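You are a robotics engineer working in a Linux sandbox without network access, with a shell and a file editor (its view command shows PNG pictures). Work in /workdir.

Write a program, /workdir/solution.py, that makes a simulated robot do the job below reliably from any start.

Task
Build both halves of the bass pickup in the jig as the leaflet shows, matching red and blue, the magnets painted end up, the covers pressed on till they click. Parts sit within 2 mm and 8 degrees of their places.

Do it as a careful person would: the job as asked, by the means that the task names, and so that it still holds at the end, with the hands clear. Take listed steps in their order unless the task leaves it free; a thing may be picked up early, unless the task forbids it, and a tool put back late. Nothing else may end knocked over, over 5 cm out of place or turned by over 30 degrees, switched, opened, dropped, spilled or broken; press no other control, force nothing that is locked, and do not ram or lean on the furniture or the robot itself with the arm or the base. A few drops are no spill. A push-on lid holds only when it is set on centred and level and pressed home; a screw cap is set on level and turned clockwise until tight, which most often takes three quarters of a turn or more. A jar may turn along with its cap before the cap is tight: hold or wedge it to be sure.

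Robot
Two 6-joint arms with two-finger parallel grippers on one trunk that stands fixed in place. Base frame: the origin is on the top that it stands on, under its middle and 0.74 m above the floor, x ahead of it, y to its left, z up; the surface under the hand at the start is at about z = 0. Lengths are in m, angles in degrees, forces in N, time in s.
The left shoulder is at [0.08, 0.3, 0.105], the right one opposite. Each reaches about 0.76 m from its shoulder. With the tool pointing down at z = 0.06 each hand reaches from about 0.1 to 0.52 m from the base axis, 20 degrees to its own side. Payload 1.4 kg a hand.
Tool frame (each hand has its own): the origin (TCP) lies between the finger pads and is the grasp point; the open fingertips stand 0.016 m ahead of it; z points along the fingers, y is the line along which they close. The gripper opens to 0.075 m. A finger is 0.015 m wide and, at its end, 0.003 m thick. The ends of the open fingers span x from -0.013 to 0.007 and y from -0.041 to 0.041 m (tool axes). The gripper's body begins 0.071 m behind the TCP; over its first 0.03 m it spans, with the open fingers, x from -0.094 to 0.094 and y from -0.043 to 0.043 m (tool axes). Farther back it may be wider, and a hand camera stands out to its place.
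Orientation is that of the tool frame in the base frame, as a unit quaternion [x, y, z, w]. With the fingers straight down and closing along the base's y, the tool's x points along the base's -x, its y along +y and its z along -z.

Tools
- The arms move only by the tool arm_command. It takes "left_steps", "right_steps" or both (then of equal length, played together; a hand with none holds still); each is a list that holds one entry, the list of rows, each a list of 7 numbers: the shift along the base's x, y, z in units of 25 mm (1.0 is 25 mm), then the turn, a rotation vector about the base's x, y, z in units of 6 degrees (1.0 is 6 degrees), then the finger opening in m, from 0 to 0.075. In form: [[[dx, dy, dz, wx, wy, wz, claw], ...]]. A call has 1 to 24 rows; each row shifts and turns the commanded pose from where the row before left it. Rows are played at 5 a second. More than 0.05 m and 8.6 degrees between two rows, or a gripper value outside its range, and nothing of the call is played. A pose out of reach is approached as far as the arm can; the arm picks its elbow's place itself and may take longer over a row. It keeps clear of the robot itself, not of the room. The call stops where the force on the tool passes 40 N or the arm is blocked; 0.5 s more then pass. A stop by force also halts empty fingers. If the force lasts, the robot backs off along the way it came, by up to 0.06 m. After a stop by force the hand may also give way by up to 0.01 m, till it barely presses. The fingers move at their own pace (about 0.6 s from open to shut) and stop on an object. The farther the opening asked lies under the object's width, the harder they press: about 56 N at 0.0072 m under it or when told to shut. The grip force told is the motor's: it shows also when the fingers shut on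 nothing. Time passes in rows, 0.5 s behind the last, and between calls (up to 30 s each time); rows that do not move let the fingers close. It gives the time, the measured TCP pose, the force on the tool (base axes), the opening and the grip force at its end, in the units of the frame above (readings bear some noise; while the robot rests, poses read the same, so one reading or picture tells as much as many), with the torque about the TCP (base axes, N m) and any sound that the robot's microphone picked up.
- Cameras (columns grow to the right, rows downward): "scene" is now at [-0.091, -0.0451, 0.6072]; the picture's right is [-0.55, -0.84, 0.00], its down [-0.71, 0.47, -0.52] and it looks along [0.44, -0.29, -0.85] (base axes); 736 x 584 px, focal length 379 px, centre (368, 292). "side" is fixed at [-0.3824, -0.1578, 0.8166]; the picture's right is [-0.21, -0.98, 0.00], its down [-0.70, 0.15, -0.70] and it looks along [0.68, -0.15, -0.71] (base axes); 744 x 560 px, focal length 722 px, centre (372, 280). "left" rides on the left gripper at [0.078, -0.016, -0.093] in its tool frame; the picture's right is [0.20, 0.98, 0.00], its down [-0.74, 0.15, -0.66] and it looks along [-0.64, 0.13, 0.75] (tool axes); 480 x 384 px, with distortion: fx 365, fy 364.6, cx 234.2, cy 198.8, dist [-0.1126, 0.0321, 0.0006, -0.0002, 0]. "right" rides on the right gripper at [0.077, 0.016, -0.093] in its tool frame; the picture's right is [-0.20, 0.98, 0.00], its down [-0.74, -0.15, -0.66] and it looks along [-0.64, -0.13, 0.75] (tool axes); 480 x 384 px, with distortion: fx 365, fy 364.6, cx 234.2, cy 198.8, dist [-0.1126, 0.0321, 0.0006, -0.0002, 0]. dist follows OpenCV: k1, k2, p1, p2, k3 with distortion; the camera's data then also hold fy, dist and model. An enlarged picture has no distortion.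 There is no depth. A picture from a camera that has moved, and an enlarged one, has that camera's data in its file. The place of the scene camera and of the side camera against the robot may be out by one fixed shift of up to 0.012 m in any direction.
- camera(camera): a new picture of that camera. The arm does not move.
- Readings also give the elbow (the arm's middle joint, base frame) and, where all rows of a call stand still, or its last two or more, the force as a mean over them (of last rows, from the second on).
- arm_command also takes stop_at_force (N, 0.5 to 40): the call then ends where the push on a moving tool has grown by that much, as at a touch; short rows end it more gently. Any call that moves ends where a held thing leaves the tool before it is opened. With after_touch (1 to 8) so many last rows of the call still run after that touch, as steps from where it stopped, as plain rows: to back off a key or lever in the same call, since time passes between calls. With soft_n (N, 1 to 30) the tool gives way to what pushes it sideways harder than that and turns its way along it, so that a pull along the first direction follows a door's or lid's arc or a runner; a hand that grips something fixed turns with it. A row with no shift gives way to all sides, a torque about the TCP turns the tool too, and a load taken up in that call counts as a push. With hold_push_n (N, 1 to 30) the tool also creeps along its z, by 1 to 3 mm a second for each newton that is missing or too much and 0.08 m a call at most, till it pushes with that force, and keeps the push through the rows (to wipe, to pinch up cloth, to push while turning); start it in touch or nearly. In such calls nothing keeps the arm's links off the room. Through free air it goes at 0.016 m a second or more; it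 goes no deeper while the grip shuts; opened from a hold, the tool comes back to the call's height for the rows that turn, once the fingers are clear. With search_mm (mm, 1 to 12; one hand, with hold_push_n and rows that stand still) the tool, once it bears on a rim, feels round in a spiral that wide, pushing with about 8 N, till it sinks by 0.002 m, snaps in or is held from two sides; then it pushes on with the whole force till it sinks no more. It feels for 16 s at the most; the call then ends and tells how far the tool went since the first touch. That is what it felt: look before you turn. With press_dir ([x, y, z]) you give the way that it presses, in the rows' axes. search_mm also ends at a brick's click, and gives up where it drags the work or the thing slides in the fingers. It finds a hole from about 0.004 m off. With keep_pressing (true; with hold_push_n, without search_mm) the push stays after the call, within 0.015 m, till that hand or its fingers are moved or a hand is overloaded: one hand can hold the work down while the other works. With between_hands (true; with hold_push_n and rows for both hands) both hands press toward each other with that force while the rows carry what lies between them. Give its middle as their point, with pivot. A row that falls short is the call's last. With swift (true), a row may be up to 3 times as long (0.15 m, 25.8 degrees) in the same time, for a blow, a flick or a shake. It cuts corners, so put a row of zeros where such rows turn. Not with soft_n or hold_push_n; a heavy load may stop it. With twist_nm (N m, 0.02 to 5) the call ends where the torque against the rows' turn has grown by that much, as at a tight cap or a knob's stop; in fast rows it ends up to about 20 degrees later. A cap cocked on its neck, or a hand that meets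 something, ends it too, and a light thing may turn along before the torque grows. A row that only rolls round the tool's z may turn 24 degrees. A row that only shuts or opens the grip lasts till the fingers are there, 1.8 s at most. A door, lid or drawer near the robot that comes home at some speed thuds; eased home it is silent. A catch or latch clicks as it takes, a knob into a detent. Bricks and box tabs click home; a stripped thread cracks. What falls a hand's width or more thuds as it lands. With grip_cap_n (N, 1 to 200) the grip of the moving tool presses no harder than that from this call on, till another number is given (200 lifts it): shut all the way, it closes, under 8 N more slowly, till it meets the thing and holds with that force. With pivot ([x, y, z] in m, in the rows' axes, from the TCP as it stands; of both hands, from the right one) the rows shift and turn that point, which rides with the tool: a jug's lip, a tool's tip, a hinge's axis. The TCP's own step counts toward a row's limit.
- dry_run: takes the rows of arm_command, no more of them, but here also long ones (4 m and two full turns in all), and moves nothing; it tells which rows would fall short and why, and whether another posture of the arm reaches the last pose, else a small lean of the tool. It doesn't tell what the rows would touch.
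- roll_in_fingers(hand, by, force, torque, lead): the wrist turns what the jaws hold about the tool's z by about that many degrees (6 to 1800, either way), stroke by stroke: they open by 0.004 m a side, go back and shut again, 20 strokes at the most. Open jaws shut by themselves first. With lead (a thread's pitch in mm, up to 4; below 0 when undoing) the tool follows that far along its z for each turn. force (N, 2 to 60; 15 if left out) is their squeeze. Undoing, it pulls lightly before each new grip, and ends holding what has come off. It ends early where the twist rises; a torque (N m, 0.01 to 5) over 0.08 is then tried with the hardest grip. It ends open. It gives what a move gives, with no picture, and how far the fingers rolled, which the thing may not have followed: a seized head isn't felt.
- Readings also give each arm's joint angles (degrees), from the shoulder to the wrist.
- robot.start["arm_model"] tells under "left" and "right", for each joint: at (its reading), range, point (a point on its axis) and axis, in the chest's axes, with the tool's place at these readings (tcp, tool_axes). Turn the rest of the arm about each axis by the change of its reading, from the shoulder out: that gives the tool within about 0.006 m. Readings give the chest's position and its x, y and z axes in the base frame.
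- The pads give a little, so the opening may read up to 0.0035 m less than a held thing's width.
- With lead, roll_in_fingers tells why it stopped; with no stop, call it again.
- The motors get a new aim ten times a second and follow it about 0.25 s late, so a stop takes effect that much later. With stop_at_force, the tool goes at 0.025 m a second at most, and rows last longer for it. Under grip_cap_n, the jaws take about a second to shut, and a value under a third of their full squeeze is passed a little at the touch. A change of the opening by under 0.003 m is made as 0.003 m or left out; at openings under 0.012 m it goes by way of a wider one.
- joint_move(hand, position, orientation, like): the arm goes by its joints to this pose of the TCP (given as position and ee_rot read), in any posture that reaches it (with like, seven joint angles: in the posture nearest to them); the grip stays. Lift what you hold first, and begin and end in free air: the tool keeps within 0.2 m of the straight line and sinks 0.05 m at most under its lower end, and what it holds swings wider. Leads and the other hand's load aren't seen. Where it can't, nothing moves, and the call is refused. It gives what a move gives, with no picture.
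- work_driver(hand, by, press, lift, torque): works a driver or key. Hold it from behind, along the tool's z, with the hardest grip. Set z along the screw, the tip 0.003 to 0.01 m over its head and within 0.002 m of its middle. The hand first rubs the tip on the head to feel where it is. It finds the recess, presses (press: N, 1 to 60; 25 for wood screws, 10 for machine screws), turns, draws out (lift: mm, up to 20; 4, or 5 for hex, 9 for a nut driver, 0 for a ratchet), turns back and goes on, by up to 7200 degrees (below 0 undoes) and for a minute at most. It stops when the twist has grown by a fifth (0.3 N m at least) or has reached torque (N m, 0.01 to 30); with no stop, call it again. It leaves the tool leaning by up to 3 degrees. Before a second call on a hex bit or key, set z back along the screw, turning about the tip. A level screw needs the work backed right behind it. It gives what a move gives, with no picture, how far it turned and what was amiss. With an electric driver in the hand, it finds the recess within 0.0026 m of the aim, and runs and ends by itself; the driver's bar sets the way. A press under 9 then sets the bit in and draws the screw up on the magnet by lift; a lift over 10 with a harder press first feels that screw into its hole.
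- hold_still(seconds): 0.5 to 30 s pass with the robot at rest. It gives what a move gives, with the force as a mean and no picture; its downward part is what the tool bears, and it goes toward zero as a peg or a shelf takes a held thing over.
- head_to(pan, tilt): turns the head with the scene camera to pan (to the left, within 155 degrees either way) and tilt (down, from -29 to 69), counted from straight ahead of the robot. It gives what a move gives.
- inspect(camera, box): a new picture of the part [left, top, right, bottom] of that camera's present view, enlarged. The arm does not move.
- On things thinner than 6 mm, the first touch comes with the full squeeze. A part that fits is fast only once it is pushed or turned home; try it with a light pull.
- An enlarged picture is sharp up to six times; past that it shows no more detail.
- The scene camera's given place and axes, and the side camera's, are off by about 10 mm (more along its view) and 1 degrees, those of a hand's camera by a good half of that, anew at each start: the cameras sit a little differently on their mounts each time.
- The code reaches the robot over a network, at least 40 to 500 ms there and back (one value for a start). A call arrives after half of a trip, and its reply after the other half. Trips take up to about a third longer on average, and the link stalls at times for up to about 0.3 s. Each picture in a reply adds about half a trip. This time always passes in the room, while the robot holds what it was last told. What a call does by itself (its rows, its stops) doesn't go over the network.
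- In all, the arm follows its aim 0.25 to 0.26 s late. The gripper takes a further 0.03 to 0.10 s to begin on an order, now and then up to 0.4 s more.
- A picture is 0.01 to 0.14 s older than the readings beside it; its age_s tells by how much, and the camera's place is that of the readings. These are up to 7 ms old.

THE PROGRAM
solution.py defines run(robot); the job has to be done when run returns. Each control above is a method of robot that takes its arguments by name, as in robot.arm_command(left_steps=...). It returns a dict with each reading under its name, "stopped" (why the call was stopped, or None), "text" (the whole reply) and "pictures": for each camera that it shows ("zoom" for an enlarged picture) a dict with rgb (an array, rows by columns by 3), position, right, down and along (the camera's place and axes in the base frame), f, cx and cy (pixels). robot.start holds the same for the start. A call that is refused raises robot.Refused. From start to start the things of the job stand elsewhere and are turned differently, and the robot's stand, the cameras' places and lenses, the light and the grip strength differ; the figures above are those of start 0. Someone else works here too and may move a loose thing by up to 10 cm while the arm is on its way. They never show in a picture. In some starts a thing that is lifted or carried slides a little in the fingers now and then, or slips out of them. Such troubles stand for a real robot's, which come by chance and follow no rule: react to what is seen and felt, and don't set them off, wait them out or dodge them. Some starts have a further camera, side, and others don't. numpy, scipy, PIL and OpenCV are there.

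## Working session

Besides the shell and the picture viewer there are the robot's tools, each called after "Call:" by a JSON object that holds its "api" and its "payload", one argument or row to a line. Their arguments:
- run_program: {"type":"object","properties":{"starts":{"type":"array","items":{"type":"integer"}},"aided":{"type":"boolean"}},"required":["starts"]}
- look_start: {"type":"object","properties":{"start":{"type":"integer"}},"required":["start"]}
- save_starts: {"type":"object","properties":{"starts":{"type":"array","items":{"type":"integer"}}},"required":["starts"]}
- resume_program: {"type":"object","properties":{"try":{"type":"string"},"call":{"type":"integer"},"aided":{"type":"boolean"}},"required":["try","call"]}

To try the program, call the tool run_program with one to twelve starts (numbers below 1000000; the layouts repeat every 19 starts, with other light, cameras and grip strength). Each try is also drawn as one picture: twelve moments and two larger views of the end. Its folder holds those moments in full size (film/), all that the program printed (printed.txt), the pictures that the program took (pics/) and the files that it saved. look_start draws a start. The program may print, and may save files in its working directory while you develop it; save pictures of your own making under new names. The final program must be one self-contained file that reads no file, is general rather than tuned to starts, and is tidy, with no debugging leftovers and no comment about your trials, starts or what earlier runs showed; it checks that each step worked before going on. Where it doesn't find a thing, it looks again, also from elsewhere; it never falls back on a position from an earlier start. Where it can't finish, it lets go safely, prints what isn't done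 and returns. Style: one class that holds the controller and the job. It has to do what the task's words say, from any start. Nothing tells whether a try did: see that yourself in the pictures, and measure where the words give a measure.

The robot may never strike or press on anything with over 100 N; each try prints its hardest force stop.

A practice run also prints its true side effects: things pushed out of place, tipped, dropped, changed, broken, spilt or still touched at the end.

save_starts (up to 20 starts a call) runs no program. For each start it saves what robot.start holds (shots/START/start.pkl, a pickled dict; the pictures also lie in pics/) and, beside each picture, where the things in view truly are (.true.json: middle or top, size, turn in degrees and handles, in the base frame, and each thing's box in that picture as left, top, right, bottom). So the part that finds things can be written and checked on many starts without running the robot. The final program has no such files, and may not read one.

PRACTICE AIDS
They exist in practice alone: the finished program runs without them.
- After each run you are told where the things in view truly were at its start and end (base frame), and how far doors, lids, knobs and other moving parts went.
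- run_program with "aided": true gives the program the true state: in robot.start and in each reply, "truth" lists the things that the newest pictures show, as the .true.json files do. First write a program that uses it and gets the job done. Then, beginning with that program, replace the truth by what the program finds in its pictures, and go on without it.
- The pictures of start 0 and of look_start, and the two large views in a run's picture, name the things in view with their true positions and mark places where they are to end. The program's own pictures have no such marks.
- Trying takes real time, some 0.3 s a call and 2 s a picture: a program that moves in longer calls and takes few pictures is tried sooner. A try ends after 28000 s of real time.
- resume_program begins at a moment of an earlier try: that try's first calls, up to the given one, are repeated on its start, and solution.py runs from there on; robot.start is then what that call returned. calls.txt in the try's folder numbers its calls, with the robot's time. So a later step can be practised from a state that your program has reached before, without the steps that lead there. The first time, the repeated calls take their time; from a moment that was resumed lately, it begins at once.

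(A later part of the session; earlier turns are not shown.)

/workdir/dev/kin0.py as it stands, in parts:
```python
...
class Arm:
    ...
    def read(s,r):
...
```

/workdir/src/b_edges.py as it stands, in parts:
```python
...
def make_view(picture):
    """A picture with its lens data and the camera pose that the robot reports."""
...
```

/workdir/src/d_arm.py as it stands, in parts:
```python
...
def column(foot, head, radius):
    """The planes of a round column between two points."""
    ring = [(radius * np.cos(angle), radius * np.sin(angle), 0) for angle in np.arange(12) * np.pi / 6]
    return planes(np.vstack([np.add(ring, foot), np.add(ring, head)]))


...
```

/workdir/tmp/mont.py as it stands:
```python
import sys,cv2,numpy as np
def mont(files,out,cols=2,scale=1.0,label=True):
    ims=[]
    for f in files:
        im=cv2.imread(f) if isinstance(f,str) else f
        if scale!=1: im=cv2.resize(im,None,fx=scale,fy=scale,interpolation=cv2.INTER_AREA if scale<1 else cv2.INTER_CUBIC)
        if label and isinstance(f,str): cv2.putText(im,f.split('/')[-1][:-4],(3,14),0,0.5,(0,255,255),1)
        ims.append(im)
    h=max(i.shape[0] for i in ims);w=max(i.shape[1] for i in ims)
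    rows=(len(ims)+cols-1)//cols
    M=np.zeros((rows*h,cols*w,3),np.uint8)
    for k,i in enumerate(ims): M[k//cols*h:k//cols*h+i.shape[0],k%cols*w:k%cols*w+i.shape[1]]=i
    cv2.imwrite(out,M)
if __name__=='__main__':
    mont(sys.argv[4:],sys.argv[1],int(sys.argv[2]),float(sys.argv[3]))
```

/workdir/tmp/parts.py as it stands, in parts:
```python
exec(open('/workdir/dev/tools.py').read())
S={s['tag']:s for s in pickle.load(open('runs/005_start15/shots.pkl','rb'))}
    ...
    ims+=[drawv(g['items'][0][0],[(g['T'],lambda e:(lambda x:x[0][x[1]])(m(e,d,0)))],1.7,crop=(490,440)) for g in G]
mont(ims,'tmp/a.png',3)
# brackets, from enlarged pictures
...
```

Call:
{"api": "run_program", "payload": {
  "starts": [34,20,23,28,32,35],
  "aided": true
}}

```text
start 34: the program ran to its end; ended at 26 s after 16 calls; force stops 0; side effects: none; picture: runs/012_start34/film.png
truly, at the start (base frame, m): base plate middle [0.43, -0.002, 0.004], turned 179.0 degrees; red coil middle [0.116, 0.055, 0.007], turned -173.0 degrees; red magnet middle [0.339, 0.431, 0.009], turned 79.0 degrees; red magnet middle [0.315, 0.345, 0.009], turned 68.0 degrees; red magnet middle [0.171, 0.275, 0.009], turned 54.0 degrees; red magnet middle [0.422, 0.094, 0.009], turned -175.0 degrees; base plate middle [0.366, -0.229, 0.004], turned -54.0 degrees; blue coil middle [0.116, -0.13, 0.007], turned 60.0 degrees; blue magnet middle [0.358, 0.029, 0.009], turned 124.0 degrees; blue magnet middle [0.164, -0.09, 0.009], turned -49.0 degrees; blue magnet middle [0.249, -0.177, 0.015], turned -95.0 degrees; blue magnet middle [0.175, -0.126, 0.009], turned 157.0 degrees; pickup cover middle [0.33, 0.231, 0.006], turned -65.0 degrees; pickup cover middle [0.424, -0.081,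 0.006], turned 135.0 degrees; magnet holder middle [0.242, 0.295, 0.006], turned -90.0 degrees; magnet holder middle [0.25, -0.16, 0.006], turned -95.0 degrees
truly, at the end (base frame, m): base plate middle [0.43, -0.002, 0.004], turned 179.0 degrees; red coil middle [0.116, 0.055, 0.007], turned -173.0 degrees; red magnet middle [0.339, 0.431, 0.009], turned 79.0 degrees; red magnet middle [0.315, 0.345, 0.009], turned 68.0 degrees; red magnet middle [0.171, 0.275, 0.009], turned 54.0 degrees; red magnet middle [0.422, 0.094, 0.009], turned -175.0 degrees; base plate middle [0.366, -0.229, 0.004], turned -54.0 degrees; blue coil middle [0.116, -0.13, 0.007], turned 60.0 degrees; blue magnet middle [0.358, 0.029, 0.009], turned 124.0 degrees; blue magnet middle [0.164, -0.09, 0.009], turned -49.0 degrees; blue magnet middle [0.249, -0.177, 0.015], turned -95.0 degrees; blue magnet middle [0.175, -0.126, 0.009], turned 157.0 degrees; pickup cover middle [0.33, 0.231, 0.006], turned -65.0 degrees; pickup cover middle [0.424, -0.081, 0.006], turned 135.0 degrees; magnet holder middle [0.25, -0.16, 0.006], turned -95.0 degrees; pickup leaflet middle [0.599, -0.02, 0.133], turned -94.0 degrees

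start 20: the program ran to its end; ended at 32 s after 17 calls; force stops 0; side effects: none; picture: runs/012_start20/film.png
truly, at the start (base frame, m): base plate middle [0.217, 0.123, 0.004], turned -44.0 degrees; red coil middle [0.249, -0.009, 0.007], turned 46.0 degrees; red magnet middle [0.149, 0.067, 0.009], turned -138.0 degrees; red magnet middle [0.19, 0.002, 0.009], turned 83.0 degrees; red magnet middle [0.306, -0.048, 0.009], turned -127.0 degrees; red magnet middle [0.437, -0.12, 0.009], turned -111.0 degrees; base plate middle [0.351, -0.012, 0.004], turned 42.0 degrees; blue coil middle [0.723, -0.222, 0.007], turned -165.0 degrees; blue magnet middle [0.451, -0.157, 0.009], turned -50.0 degrees; blue magnet middle [0.471, -0.39, 0.015], turned -19.0 degrees; blue magnet middle [0.503, -0.401, 0.015], turned -19.0 degrees; blue magnet middle [0.601, -0.345, 0.009], turned 167.0 degrees; pickup cover middle [0.194, -0.209, 0.006], turned -98.0 degrees; pickup cover middle [0.546, -0.274, 0.006], turned 105.0 degrees; magnet holder middle [0.487, -0.396, 0.006], turned -19.0 degrees; pickup leaflet middle [0.565, 0.063, 0.133], turned -47.0 degrees
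truly, at the end (base frame, m): base plate middle [0.217, 0.123, 0.004], turned -44.0 degrees; red coil middle [0.249, -0.009, 0.007], turned 46.0 degrees; red magnet middle [0.149, 0.067, 0.009], turned -138.0 degrees; red magnet middle [0.19, 0.002, 0.009], turned 83.0 degrees; red magnet middle [0.306, -0.048, 0.009], turned -127.0 degrees; red magnet middle [0.437, -0.12, 0.009], turned -111.0 degrees; base plate middle [0.351, -0.012, 0.004], turned 42.0 degrees; blue coil middle [0.723, -0.222, 0.007], turned -165.0 degrees; blue magnet middle [0.451, -0.157, 0.009], turned -50.0 degrees; blue magnet middle [0.471, -0.39, 0.015], turned -19.0 degrees; blue magnet middle [0.503, -0.401, 0.015], turned -19.0 degrees; blue magnet middle [0.601, -0.345, 0.009], turned 167.0 degrees; pickup cover middle [0.194, -0.209, 0.006], turned -98.0 degrees; pickup cover middle [0.546, -0.274, 0.006], turned 105.0 degrees; magnet holder middle [0.487, -0.396, 0.006], turned -19.0 degrees; pickup leaflet middle [0.565, 0.063, 0.133], turned -47.0 degrees

start 23: the program ran to its end; ended at 141 s after 295 calls; force stops 0; side effects: none; picture: runs/012_start23/film.png
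truly, at the start (base frame, m): base plate middle [0.626, 0.249, 0.004], turned 6.0 degrees; red coil middle [0.521, 0.173, 0.007], turned 56.0 degrees; red magnet middle [0.342, 0.339, 0.009], turned 136.0 degrees; red magnet middle [0.396, 0.236, 0.015], turned -133.0 degrees; red magnet middle [0.373, 0.212, 0.015], turned -133.0 degrees; red magnet middle [0.179, 0.285, 0.009], turned 104.0 degrees; base plate middle [0.399, 0.062, 0.004], turned -18.0 degrees; blue coil middle [0.142, 0.144, 0.007], turned -3.0 degrees; blue magnet middle [0.11, 0.086, 0.009], turned -157.0 degrees; blue magnet middle [0.232, -0.089, 0.015], turned -163.0 degrees; blue magnet middle [0.199, -0.099, 0.015], turned -163.0 degrees; blue magnet middle [-0.056, 0.057, 0.009], turned -155.0 degrees; pickup cover middle [0.331, -0.034, 0.006], turned 176.0 degrees; pickup cover middle [0.236, 0.249, 0.006], turned -7.0 degrees; magnet holder middle [0.385, 0.224, 0.006], turned -133.0 degrees; magnet holder middle [0.216, -0.094, 0.006], turned -163.0 degrees
truly, at the end (base frame, m): base plate middle [0.626, 0.249, 0.004], turned 6.0 degrees; red coil middle [0.521, 0.173, 0.007], turned 56.0 degrees; red magnet middle [0.342, 0.339, 0.009], turned 136.0 degrees; red magnet middle [0.396, 0.236, 0.015], turned -133.0 degrees; red magnet middle [0.373, 0.212, 0.015], turned -133.0 degrees; red magnet middle [0.179, 0.285, 0.009], turned 104.0 degrees; base plate middle [0.399, 0.062, 0.004], turned -18.0 degrees; blue coil middle [0.142, 0.144, 0.007], turned -3.0 degrees; blue magnet middle [0.11, 0.086, 0.009], turned -157.0 degrees; blue magnet middle [0.232, -0.089, 0.015], turned -163.0 degrees; blue magnet middle [0.199, -0.099, 0.015], turned -163.0 degrees; blue magnet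 middle [-0.056, 0.057, 0.009], turned -155.0 degrees; pickup cover middle [0.331, -0.034, 0.006], turned 176.0 degrees; pickup cover middle [0.236, 0.249, 0.006], turned -7.0 degrees; magnet holder middle [0.385, 0.224, 0.006], turned -133.0 degrees; magnet holder middle [0.216, -0.094, 0.006], turned -163.0 degrees

start 28: the program ran to its end; ended at 30 s after 16 calls; force stops 0; side effects: none; picture: runs/012_start28/film.png
truly, at the start (base frame, m): base plate middle [0.343, 0.091, 0.004], turned 150.0 degrees; red coil middle [0.474, 0.229, 0.007], turned 39.0 degrees; red magnet middle [0.499, 0.319, 0.009], turned -69.0 degrees; red magnet middle [0.566, 0.345, 0.009], turned 80.0 degrees; red magnet middle [0.429, 0.373, 0.015], turned -136.0 degrees; red magnet middle [0.257, 0.387, 0.009], turned -151.0 degrees; base plate middle [0.236, 0.059, 0.004], turned -127.0 degrees; blue coil middle [0.437, 0.138, 0.007], turned -160.0 degrees; blue magnet middle [0.23, 0.239, 0.009], turned -154.0 degrees; blue magnet middle [0.239, 0.053, 0.012], turned 98.0 degrees; blue magnet middle [0.108, 0.188, 0.015], turned -119.0 degrees; blue magnet middle [0.05, 0.085, 0.009], turned 170.0 degrees; pickup cover middle [0.293, 0.486, 0.006], turned -147.0 degrees; pickup cover middle [0.263, -0.013, 0.006], turned -175.0 degrees; magnet holder middle [0.441, 0.385, 0.006], turned -136.0 degrees; pickup leaflet middle [0.554, 0.03, 0.133], turned -132.0 degrees
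truly, at the end (base frame, m): base plate middle [0.343, 0.091, 0.004], turned 150.0 degrees; red coil middle [0.474, 0.229, 0.007], turned 39.0 degrees; red magnet middle [0.257, 0.387, 0.009], turned -151.0 degrees; base plate middle [0.236, 0.059, 0.004], turned -127.0 degrees; blue coil middle [0.437, 0.138, 0.007], turned -160.0 degrees; blue magnet middle [0.23, 0.239, 0.009], turned -154.0 degrees; blue magnet middle [0.239, 0.053, 0.012], turned 98.0 degrees; blue magnet middle [0.108, 0.188, 0.015], turned -119.0 degrees; blue magnet middle [0.05, 0.085, 0.009], turned 170.0 degrees; pickup cover middle [0.293, 0.486, 0.006], turned -147.0 degrees; pickup cover middle [0.263, -0.013, 0.006], turned -175.0 degrees; magnet holder middle [0.116, 0.203, 0.006], turned -119.0 degrees; pickup leaflet middle [0.554, 0.03, 0.133], turned -132.0 degrees; magnet holder middle [0.441, 0.385, 0.006], turned -136.0 degrees

start 32: the program ran to its end; ended at 28 s after 16 calls; force stops 0; side effects: none; picture: runs/012_start32/film.png
truly, at the start (base frame, m): base plate middle [0.257, 0.151, 0.004], turned 158.0 degrees; red coil middle [0.012, -0.119, 0.007], turned 172.0 degrees; red magnet middle [-0.019, 0.095, 0.009], turned 39.0 degrees; red magnet middle [0.18, 0.238, 0.009], turned -37.0 degrees; red magnet middle [0.134, -0.093, 0.009], turned 60.0 degrees; red magnet middle [0.101, -0.107, 0.009], turned -130.0 degrees; base plate middle [0.606, -0.301, 0.004], turned 59.0 degrees; blue coil middle [0.422, -0.052, 0.007], turned -57.0 degrees; blue magnet middle [0.232, -0.217, 0.009], turned 4.0 degrees; blue magnet middle [0.352, -0.284, 0.015], turned -31.0 degrees; blue magnet middle [0.485, -0.228, 0.009], turned -129.0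 degrees; blue magnet middle [0.483, -0.347, 0.009], turned -36.0 degrees; pickup cover middle [0.345, -0.018, 0.006], turned -115.0 degrees; pickup cover middle [0.44, -0.154, 0.006], turned 150.0 degrees; magnet holder middle [0.367, -0.292, 0.006], turned -31.0 degrees; pickup leaflet middle [0.568, 0.018, 0.133], turned -46.0 degrees
truly, at the end (base frame, m): base plate middle [0.257, 0.151, 0.004], turned 158.0 degrees; red coil middle [0.012, -0.119, 0.007], turned 172.0 degrees; red magnet middle [-0.019, 0.095, 0.009], turned 39.0 degrees; red magnet middle [0.18, 0.238, 0.009], turned -37.0 degrees; red magnet middle [0.134, -0.093, 0.009], turned 60.0 degrees; red magnet middle [0.101, -0.107, 0.009], turned -130.0 degrees; base plate middle [0.606, -0.301, 0.004], turned 59.0 degrees; blue coil middle [0.422, -0.052, 0.007], turned -57.0 degrees; blue magnet middle [0.232, -0.217, 0.009], turned 4.0 degrees; blue magnet middle [0.352, -0.284, 0.015], turned -31.0 degrees; blue magnet middle [0.485, -0.228, 0.009], turned -129.0 degrees; blue magnet middle [0.483, -0.347, 0.009], turned -36.0 degrees; pickup cover middle [0.345, -0.018, 0.006], turned -115.0 degrees; pickup cover middle [0.44, -0.154, 0.006], turned 150.0 degrees; magnet holder middle [0.367, -0.292, 0.006], turned -31.0 degrees; pickup leaflet middle [0.568, 0.018, 0.133], turned -46.0 degrees

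start 35: the program ran to its end; ended at 27 s after 16 calls; force stops 0; side effects: none; picture: runs/012_start35/film.png
truly, at the start (base frame, m): base plate middle [0.316, 0.138, 0.004], turned -165.0 degrees; red coil middle [0.25, -0.301, 0.007], turned -31.0 degrees; red magnet middle [0.173, 0.021, 0.009], turned -121.0 degrees; red magnet middle [0.154, -0.042, 0.015], turned -49.0 degrees; red magnet middle [0.258, -0.05, 0.009], turned 27.0 degrees; red magnet middle [0.364, -0.08, 0.009], turned 93.0 degrees; base plate middle [0.735, -0.313, 0.004], turned -12.0 degrees; blue coil middle [0.517, -0.258, 0.007], turned 54.0 degrees; blue magnet middle [0.301, -0.215, 0.009], turned -149.0 degrees; blue magnet middle [0.568, -0.213, 0.009], turned -178.0 degrees; blue magnet middle [0.662, -0.219, 0.009], turned 58.0 degrees; pickup cover middle [0.426, -0.034, 0.006], turned 5.0 degrees; pickup cover middle [0.338, -0.367, 0.006], turned -97.0 degrees; magnet holder middle [0.476, -0.396, 0.006], turned -37.0 degrees; magnet holder middle [0.165, -0.055, 0.006], turned -49.0 degrees; pickup leaflet middle [0.601, 0.018, 0.133], turned -46.0 degrees
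truly, at the end (base frame, m): base plate middle [0.316, 0.138, 0.004], turned -165.0 degrees; red coil middle [0.25, -0.301, 0.007], turned -31.0 degrees; red magnet middle [0.173, 0.021, 0.009], turned -121.0 degrees; red magnet middle [0.154, -0.042, 0.015], turned -49.0 degrees; red magnet middle [0.258, -0.05, 0.009], turned 27.0 degrees; red magnet middle [0.364, -0.08, 0.009], turned 93.0 degrees; base plate middle [0.735, -0.313, 0.004], turned -12.0 degrees; blue coil middle [0.517, -0.258, 0.007], turned 54.0 degrees; blue magnet middle [0.301, -0.215, 0.009], turned -149.0 degrees; blue magnet middle [0.568, -0.213, 0.009], turned -178.0 degrees; blue magnet middle [0.489, -0.406, 0.015], turned -37.0 degrees; blue magnet middle [0.662, -0.219, 0.009], turned 58.0 degrees; pickup cover middle [0.426, -0.034, 0.006], turned 5.0 degrees; pickup cover middle [0.338, -0.367, 0.006], turned -97.0 degrees; magnet holder middle [0.476, -0.396, 0.006], turned -37.0 degrees; magnet holder middle [0.165, -0.055, 0.006], turned -49.0 degrees
```

```bash
cd /workdir && cat runs/012_start*/printed.txt | cut -c1-260 | grep -v '^ *$' | tr -s ' '
```

```text
45 40 [559.86 430.97 42.42] [1.6 0. 1.8] 45.05288434413777
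45 25 [559.14 431.96 25.96] [ 0. -0.8 0.1] 44.85054206051494
45 15 [559.09 430.76 16.51] [ 0.2 -0.1 1. ] 44.93831646518163
45 5 [558.36 430.12 5.23] [-0.7 0.1 -0.1] 44.73213340733686
45 -5 [558.84 429.86 3. ] [-5.8 -0.7 8.2] 44.89997478817436
52 40 [559.17 430.86 42.84] [-1.1 0.7 1.2] 52.050659608918735
52 25 [560.15 430.88 25.82] [0.2 0.8 0.7] 52.14283727621563
52 15 [559.97 430.61 17.45] [-0.4 0.3 1.3] 52.36207159256931
52 5 [560.08 430.5 6.46] [-0.4 0.5 0.2] 52.03448270238988
52 -5 [560.95 430.63 3.52] [-2.5 0.5 8. ] 52.30227639225215
60 40 [559.36 429.99 38.97] [-0.1 0.7 0.7] 59.8437264808158
60 25 [557.24 429.91 23.03] [-1. -0.9 4.9] 59.303541448213544
```

```bash
cd /workdir && cat > tmp/t.py <<'E'
exec(open('/workdir/dev/tools.py').read())
arm,D=pickle.load(open('runs/012_start23/dry.pkl','rb'))
import collections,re
print(collections.Counter(re.sub(r'[-\d.]+','#',d[2]['text']) for d in D).most_common(5));print({k for d in D for k in d[2]})
ok=np.array(['short' not in d[2]['text'] for d in D]);print(ok.mean(),D[int(np.argmax(ok))][2],D[int(np.argmin(ok))][2])
trunk=[column((0, 0, 0), (0, 0, 40), 60), column((0, 0, 40), (-10, 0, 95), 48),column((-20, 0, 90), (-160, 0, 600), 26),column((60,300,0),(60,300,165),56)]
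for par in (0,1):
    c=np.array([d[1] for d in D])[par::2];o=ok[par::2]
    print([(lo,int(o[(c>=lo)&(c<lo+10)].sum()),int((~o)[(c>=lo)&(c<lo+10)].sum())) for lo in range(-25,35,10)])
ims=[]
for n in (20,23,28,32,35,34):
    S=pickle.load(open(f'runs/012_start{n}/shots.pkl','rb'))
    ims+=[S[0]['pic']['rgb'][:,:,::-1].copy()]
S=pickle.load(open(f'runs/012_start28/shots.pkl','rb'))
ims+=[s['pic']['rgb'][:,:,::-1].copy() for s in S if s['tag']=='tile'][:3]
mont(ims,'tmp/a.png',3,.8)
E
python tmp/t.py
```

```text
[('every row is in reach', 169), ("left hand would fall short: row # (row #: the arm would meet the robot's body; short by # m and # degrees; no clear posture reaches the last pose from here; it does with the tool turned by [#, #, #] degrees about the base axes)", 59), ("left hand would fall short: row # (row #: the arm would meet the robot's body; short by # m and # degrees; no clear posture reaches the last pose from here)", 11), ("left hand would fall short: row # (row #: the arm would meet the robot's body; short by # m and # degrees; another posture of the arm reaches the last pose)", 9), ("left hand would fall short: row #, # (row #: the arm would meet the robot's body; short by # m and # degrees; another posture of the arm reaches the last pose)", 7)]
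{'pictures', 'text', 'stopped', 'left hand would fall short', 'every row is in reach'}
0.65 {'stopped': None, 'text': 'every row is in reach', 'every row is in reach': '', 'pictures': {}} {'stopped': None, 'text': "left hand would fall short: row 2, 3 (row 2: the arm would meet the robot's body; short by 0.009 m and 3.0 degrees; no clear posture reaches the last pose from here; it does with the tool turned by [1.0, 13.0, -7.0] degrees about the base axes)", 'left hand would fall short': "row 2, 3 (row 2: the arm would meet the robot's body; short by 0.009 m and 3.0 degrees; no clear posture reaches the last pose from here; it does with the tool turned by [1.0, 13.0, -7.0] degrees about the base axes)", 'pictures': {}}
[(-25, 0, 16), (-15, 9, 12), (-5, 15, 6), (5, 19, 2), (15, 22, 4), (25, 22, 3)]
[(-25, 0, 10), (-15, 6, 12), (-5, 12, 15), (5, 20, 6), (15, 29, 4), (25, 15, 1)]
```

View /workdir/tmp/a.png

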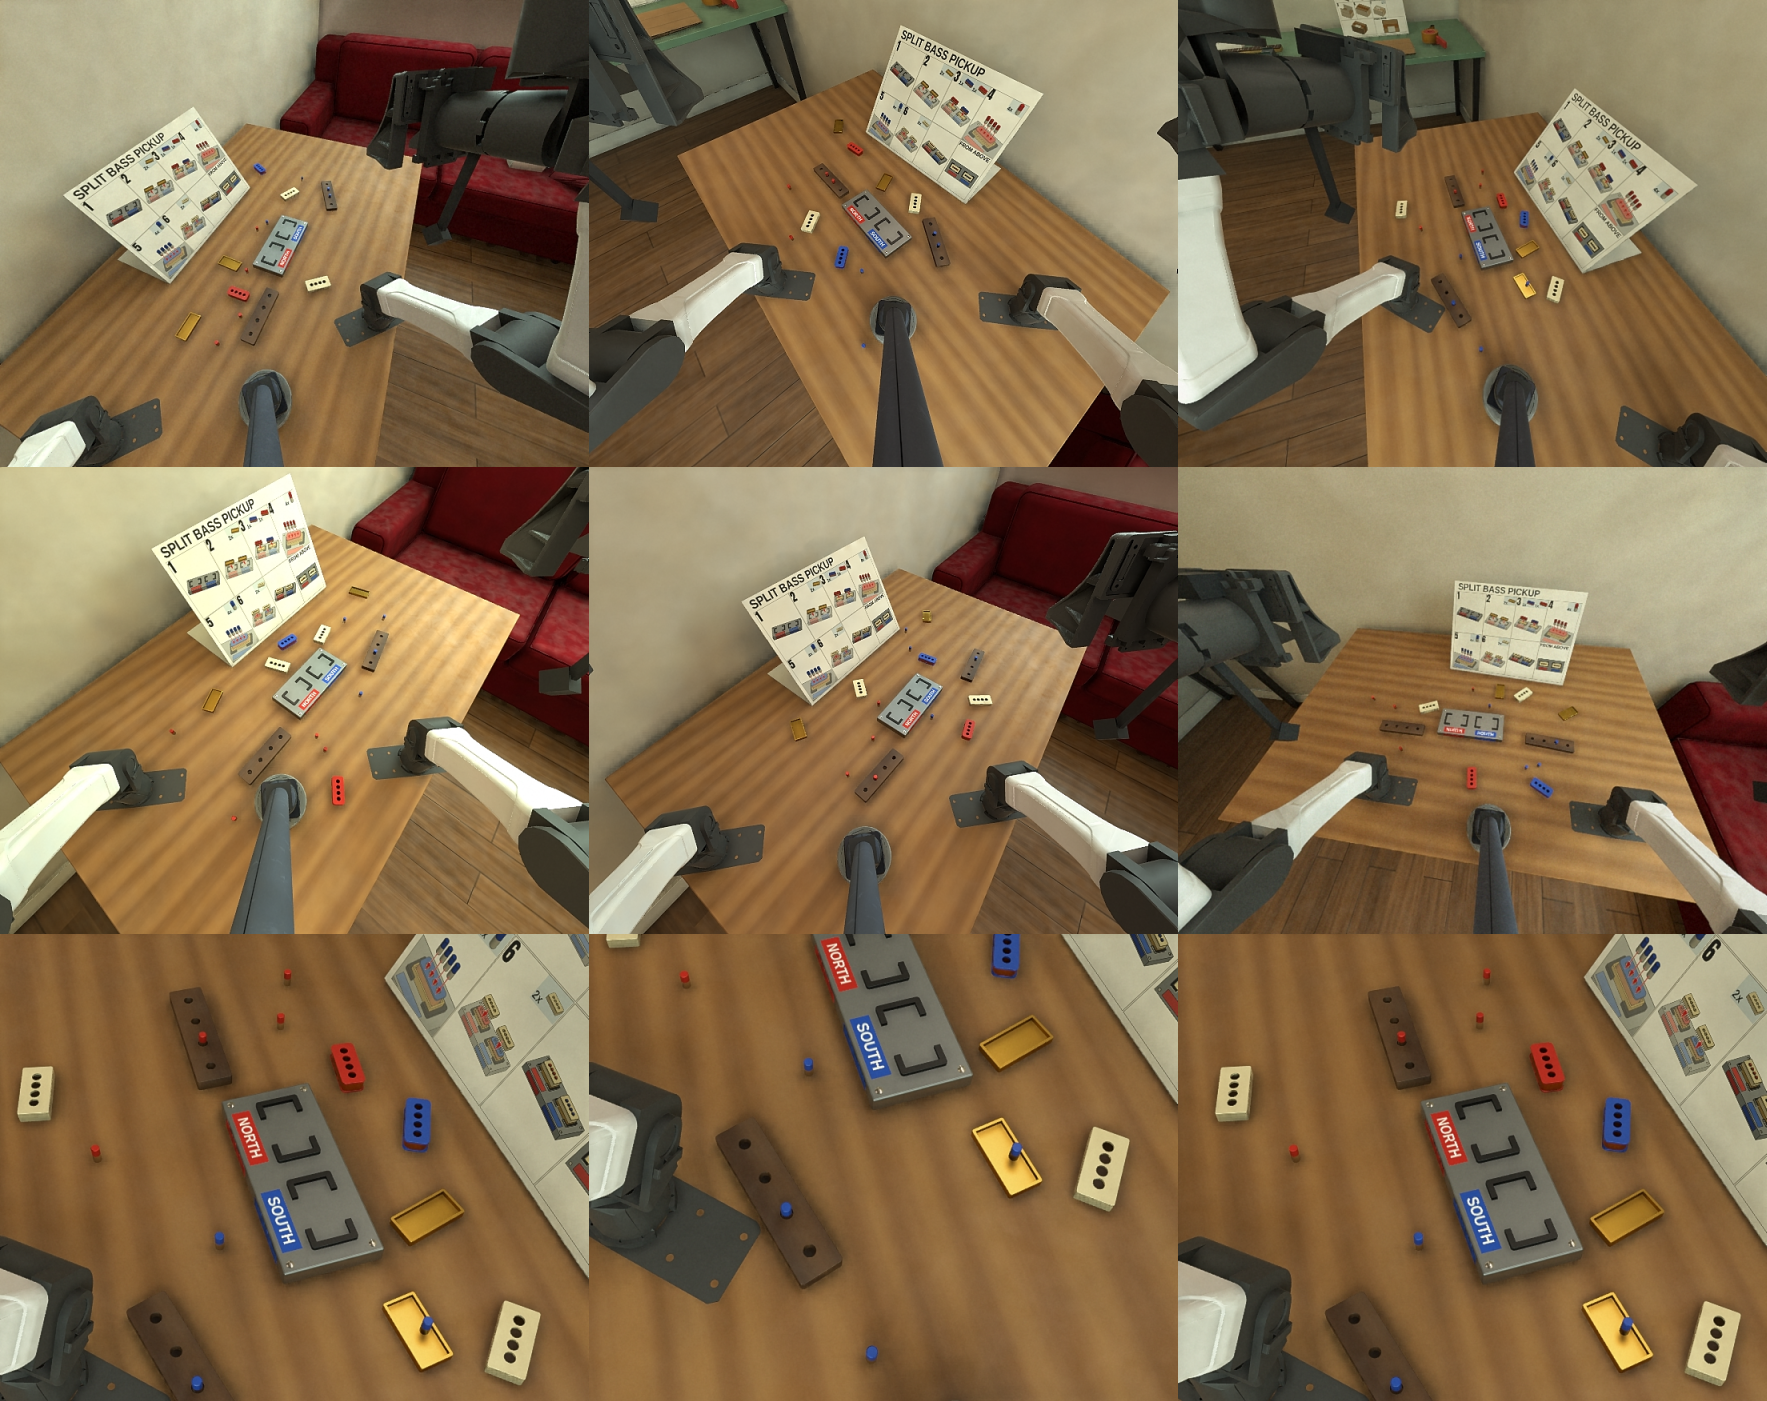

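```bash
cd /workdir && cat > src/e_spot.py <<'E'


# ---------------------------------------------------------------- spotting things by their colour

def colour_masks(view):
    """Sorts the pixels by how their colour differs from that of the table's wood."""
    red, green, blue = np.moveaxis(np.log(view.rgb + 6), 2, 0)
    greener, bluer = green - red, blue - green
    woody = (greener > -0.55) & (greener < -0.15) & (bluer > -0.9) & (bluer < -0.3) & (red > 4.2)
    usual = [np.median(channel[woody]) if woody.mean() > 0.05 else value
             for channel, value in ((greener, -0.34), (bluer, -0.55), (green, 4.6))]
    greener, bluer, lighter = greener - usual[0], bluer - usual[1], green - usual[2]
    return {"red": (greener < -0.3) & (bluer > 0.15) & (red > 3.9),
            "blue": (bluer > 0.8) & (greener + bluer > 1.3) & (blue > 3.7),
            "brass": (2 * greener - bluer > 0.3) & (greener > -0.05) & (bluer < 0.1) & (red > 4.0),
            "cream": (greener > 0.17) & (bluer > 0.1) & (lighter > 0.25),
            "brown": (np.abs(greener) < 0.15) & (bluer > 0.1) & (bluer < 0.5) & (lighter < -0.1 + (bluer - 0.2)),
            "wood": (np.abs(greener) < 0.1) & (np.abs(bluer) < 0.17)}
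E
cat > tmp/t.py <<'E'
exec(open('/workdir/dev/tools.py').read())
C=dict(wood=(60,60,60),red=(0,0,255),blue=(255,0,0),brass=(0,255,255),cream=(255,255,255),brown=(0,160,0))
ims=[]
for n in (20,23,28,32,35,34):
    S=pickle.load(open(f'runs/012_start{n}/shots.pkl','rb'))
    for s in [[s for s in S if s['tag']=='tile'][2]]+[s for s in S if s['tag']=='hand'][:2]:
        v=make_view(s['pic']);M=colour_masks(v);im=np.zeros_like(s['pic']['rgb'])
        for k,c in C.items(): im[M[k]]=c
        ims+=[cv2.resize(x,(320,256),interpolation=cv2.INTER_AREA) for x in (s['pic']['rgb'][:,:,::-1],im)]
mont(ims,'tmp/a.png',6)
E
python tmp/t.py
```

```text
(no output)
```

View /workdir/tmp/a.png

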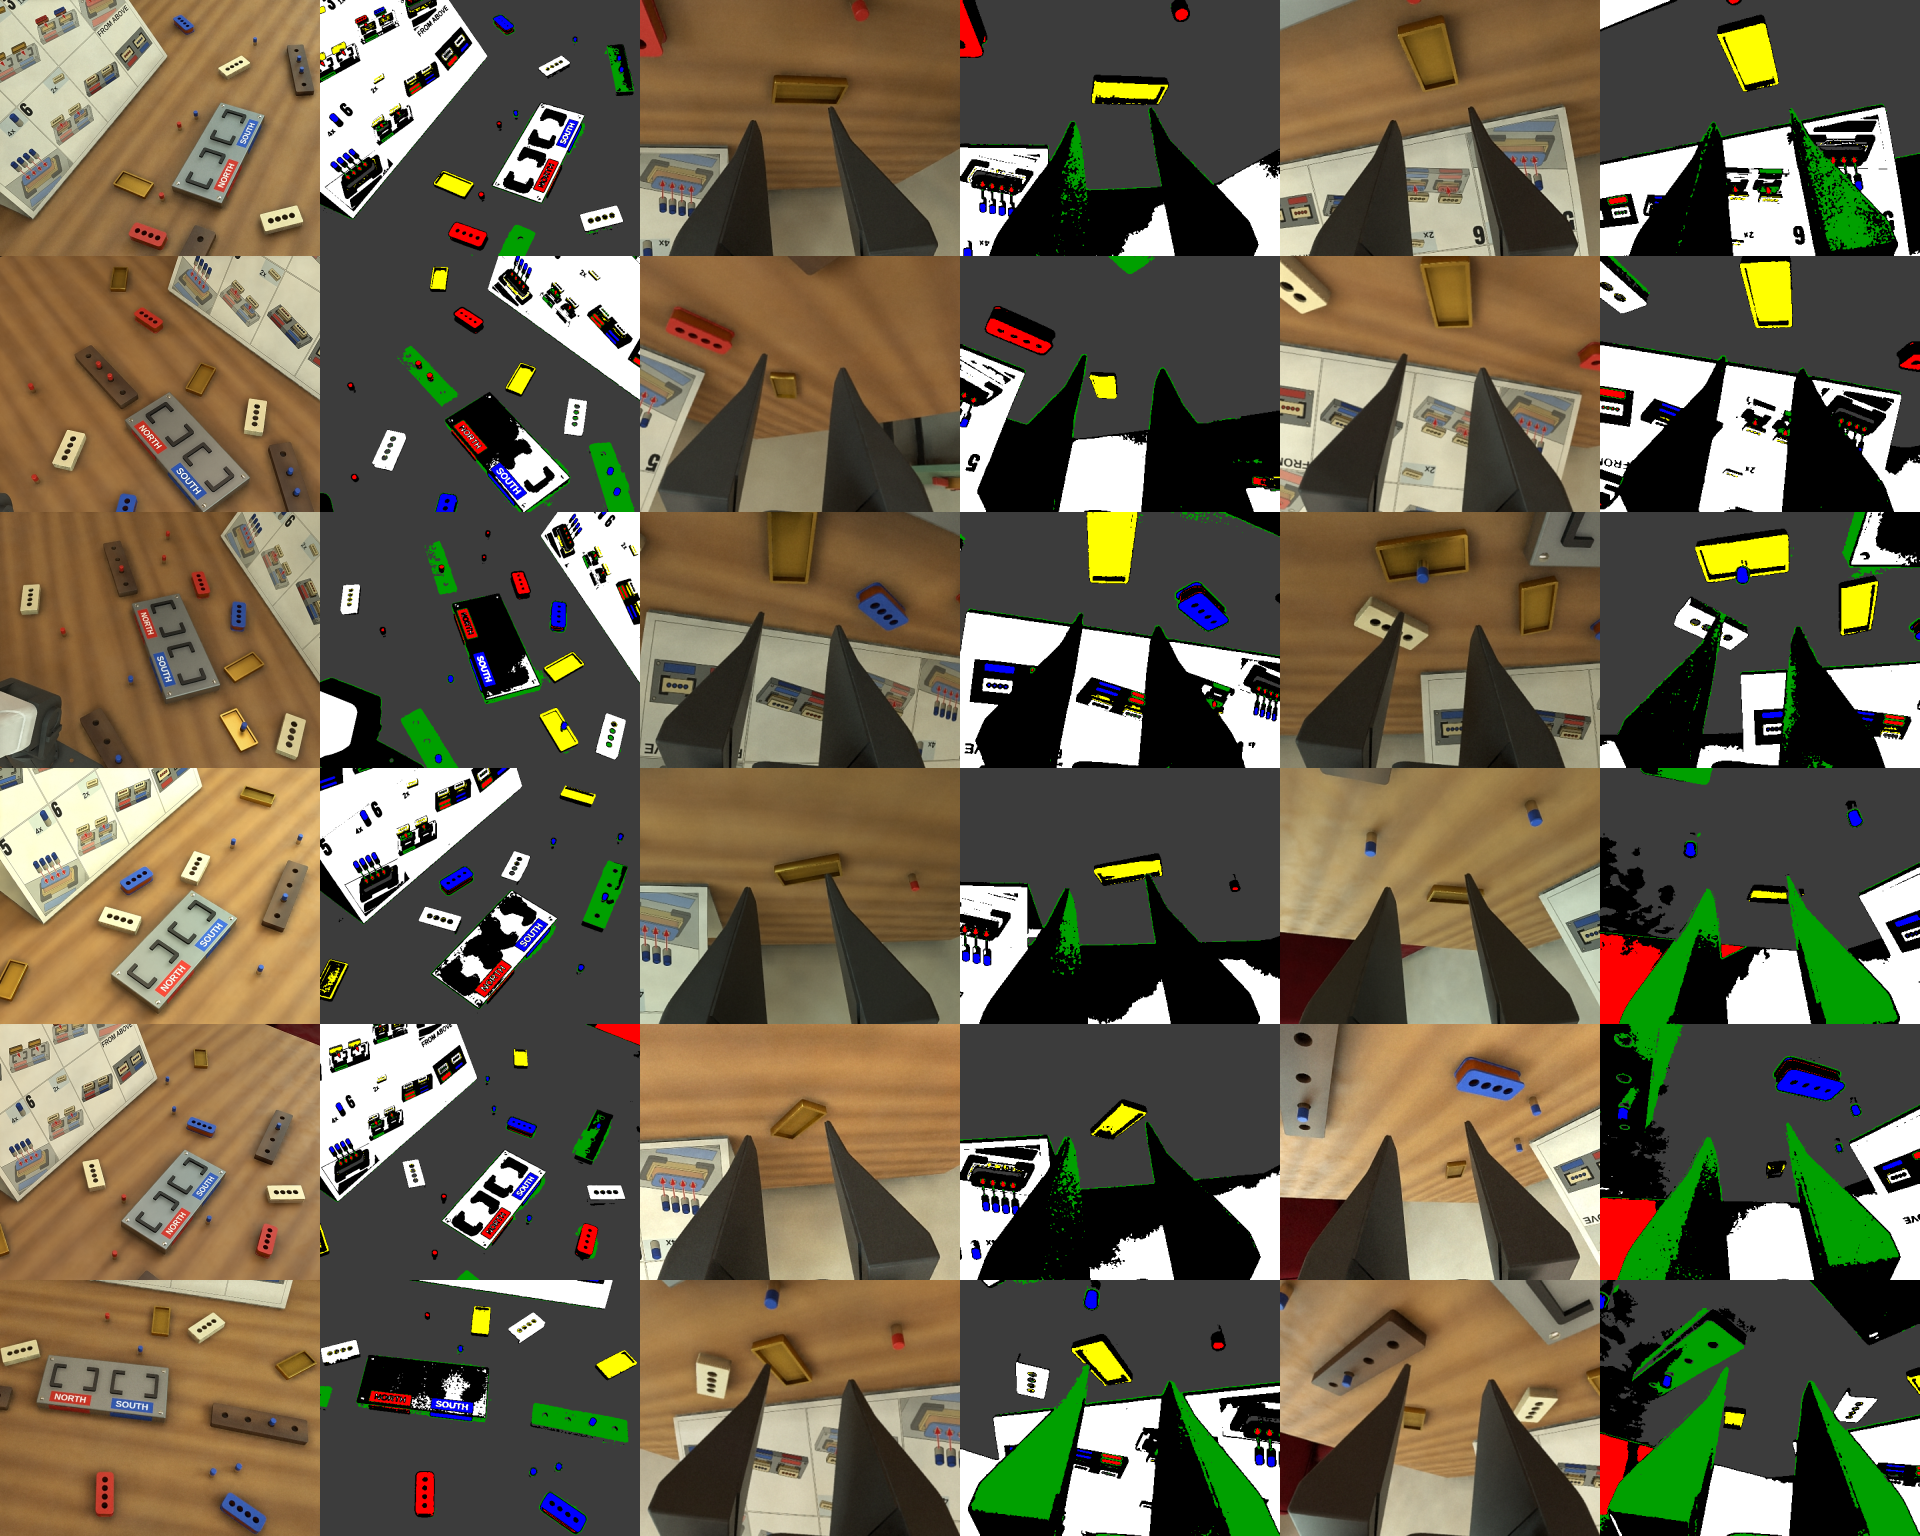

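```bash
cd /workdir && ls -la . src exp dev runs | head -100 && wc -l src/*.py exp/*.py dev/*.py
```

```text
.:
total 72
drwxr-xr-x 10 agent agent  4096 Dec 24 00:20 .
drwxr-xr-x 22 root  root   4096 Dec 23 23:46 ..
drwxr-xr-x  2 agent agent  4096 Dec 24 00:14 dev
drwxr-xr-x  2 agent agent  4096 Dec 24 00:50 exp
drwxr-xr-x  2 agent agent  4096 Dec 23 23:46 pics
drwxr-xr-x 23 agent agent  4096 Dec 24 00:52 runs
drwxr-xr-x 21 agent agent  4096 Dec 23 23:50 shots
-rw-r--r--  1 agent agent 32080 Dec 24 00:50 solution.py
drwxr-xr-x  2 agent agent  4096 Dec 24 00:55 src
drwxr-xr-x  3 agent agent  4096 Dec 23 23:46 start0
drwxr-xr-x  2 agent agent  4096 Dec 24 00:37 tmp

dev:
total 24
drwxr-xr-x  2 agent agent 4096 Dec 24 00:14 .
drwxr-xr-x 10 agent agent 4096 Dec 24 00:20 ..
-rw-r--r--  1 agent agent 3097 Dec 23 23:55 kin0.py
-rw-r--r--  1 agent agent 3429 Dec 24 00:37 tools.py
-rw-r--r--  1 agent agent 5660 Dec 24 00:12 vis0.py

exp:
total 28
drwxr-xr-x  2 agent agent  4096 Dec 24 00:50 .
drwxr-xr-x 10 agent agent  4096 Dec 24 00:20 ..
-rw-r--r--  1 agent agent 14319 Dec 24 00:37 e1.py
-rw-r--r--  1 agent agent  3310 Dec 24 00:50 e2.py

runs:
total 92
drwxr-xr-x 23 agent agent 4096 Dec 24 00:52 .
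drwxr-xr-x 10 agent agent 4096 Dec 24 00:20 ..
drwxr-xr-x  4 agent agent 4096 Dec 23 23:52 002_start15
drwxr-xr-x  4 agent agent 4096 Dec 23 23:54 003_start15
drwxr-xr-x  4 agent agent 4096 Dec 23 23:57 004_start0
drwxr-xr-x  4 agent agent 4096 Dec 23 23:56 004_start1
drwxr-xr-x  4 agent agent 4096 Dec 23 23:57 004_start15
drwxr-xr-x  4 agent agent 4096 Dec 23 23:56 004_start4
drwxr-xr-x  4 agent agent 4096 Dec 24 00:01 005_start15
drwxr-xr-x  4 agent agent 4096 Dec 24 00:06 006_start0
drwxr-xr-x  4 agent agent 4096 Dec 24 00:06 006_start15
drwxr-xr-x  4 agent agent 4096 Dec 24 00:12 007_start34
drwxr-xr-x  4 agent agent 4096 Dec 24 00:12 007_start53
drwxr-xr-x  4 agent agent 4096 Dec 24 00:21 008_start15
drwxr-xr-x  4 agent agent 4096 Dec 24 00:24 009_start15
drwxr-xr-x  4 agent agent 4096 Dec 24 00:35 010_start15
drwxr-xr-x  4 agent agent 4096 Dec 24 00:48 011_start15
drwxr-xr-x  4 agent agent 4096 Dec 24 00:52 012_start20
drwxr-xr-x  4 agent agent 4096 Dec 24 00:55 012_start23
drwxr-xr-x  4 agent agent 4096 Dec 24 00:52 012_start28
drwxr-xr-x  4 agent agent 4096 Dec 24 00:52 012_start32
drwxr-xr-x  4 agent agent 4096 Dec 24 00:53 012_start34
drwxr-xr-x  4 agent agent 4096 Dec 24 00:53 012_start35

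src:
total 48
drwxr-xr-x  2 agent agent 4096 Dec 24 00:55 .
drwxr-xr-x 10 agent agent 4096 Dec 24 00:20 ..
-rw-r--r--  1 agent agent 2713 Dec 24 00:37 a_geometry.py
-rw-r--r--  1 agent agent 7909 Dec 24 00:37 b_edges.py
-rw-r--r--  1 agent agent 6054 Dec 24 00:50 c_models.py
-rw-r--r--  1 agent agent 6762 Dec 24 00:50 d_arm.py
-rw-r--r--  1 agent agent 1165 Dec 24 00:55 e_spot.py
-rw-r--r--  1 agent agent 5332 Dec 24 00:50 m_motion.py
   83 src/a_geometry.py
  160 src/b_edges.py
  122 src/c_models.py
  146 src/d_arm.py
   18 src/e_spot.py
  102 src/m_motion.py
  213 exp/e1.py
   51 exp/e2.py
   67 dev/kin0.py
   51 dev/tools.py
   97 dev/vis0.py
 1110 total
```

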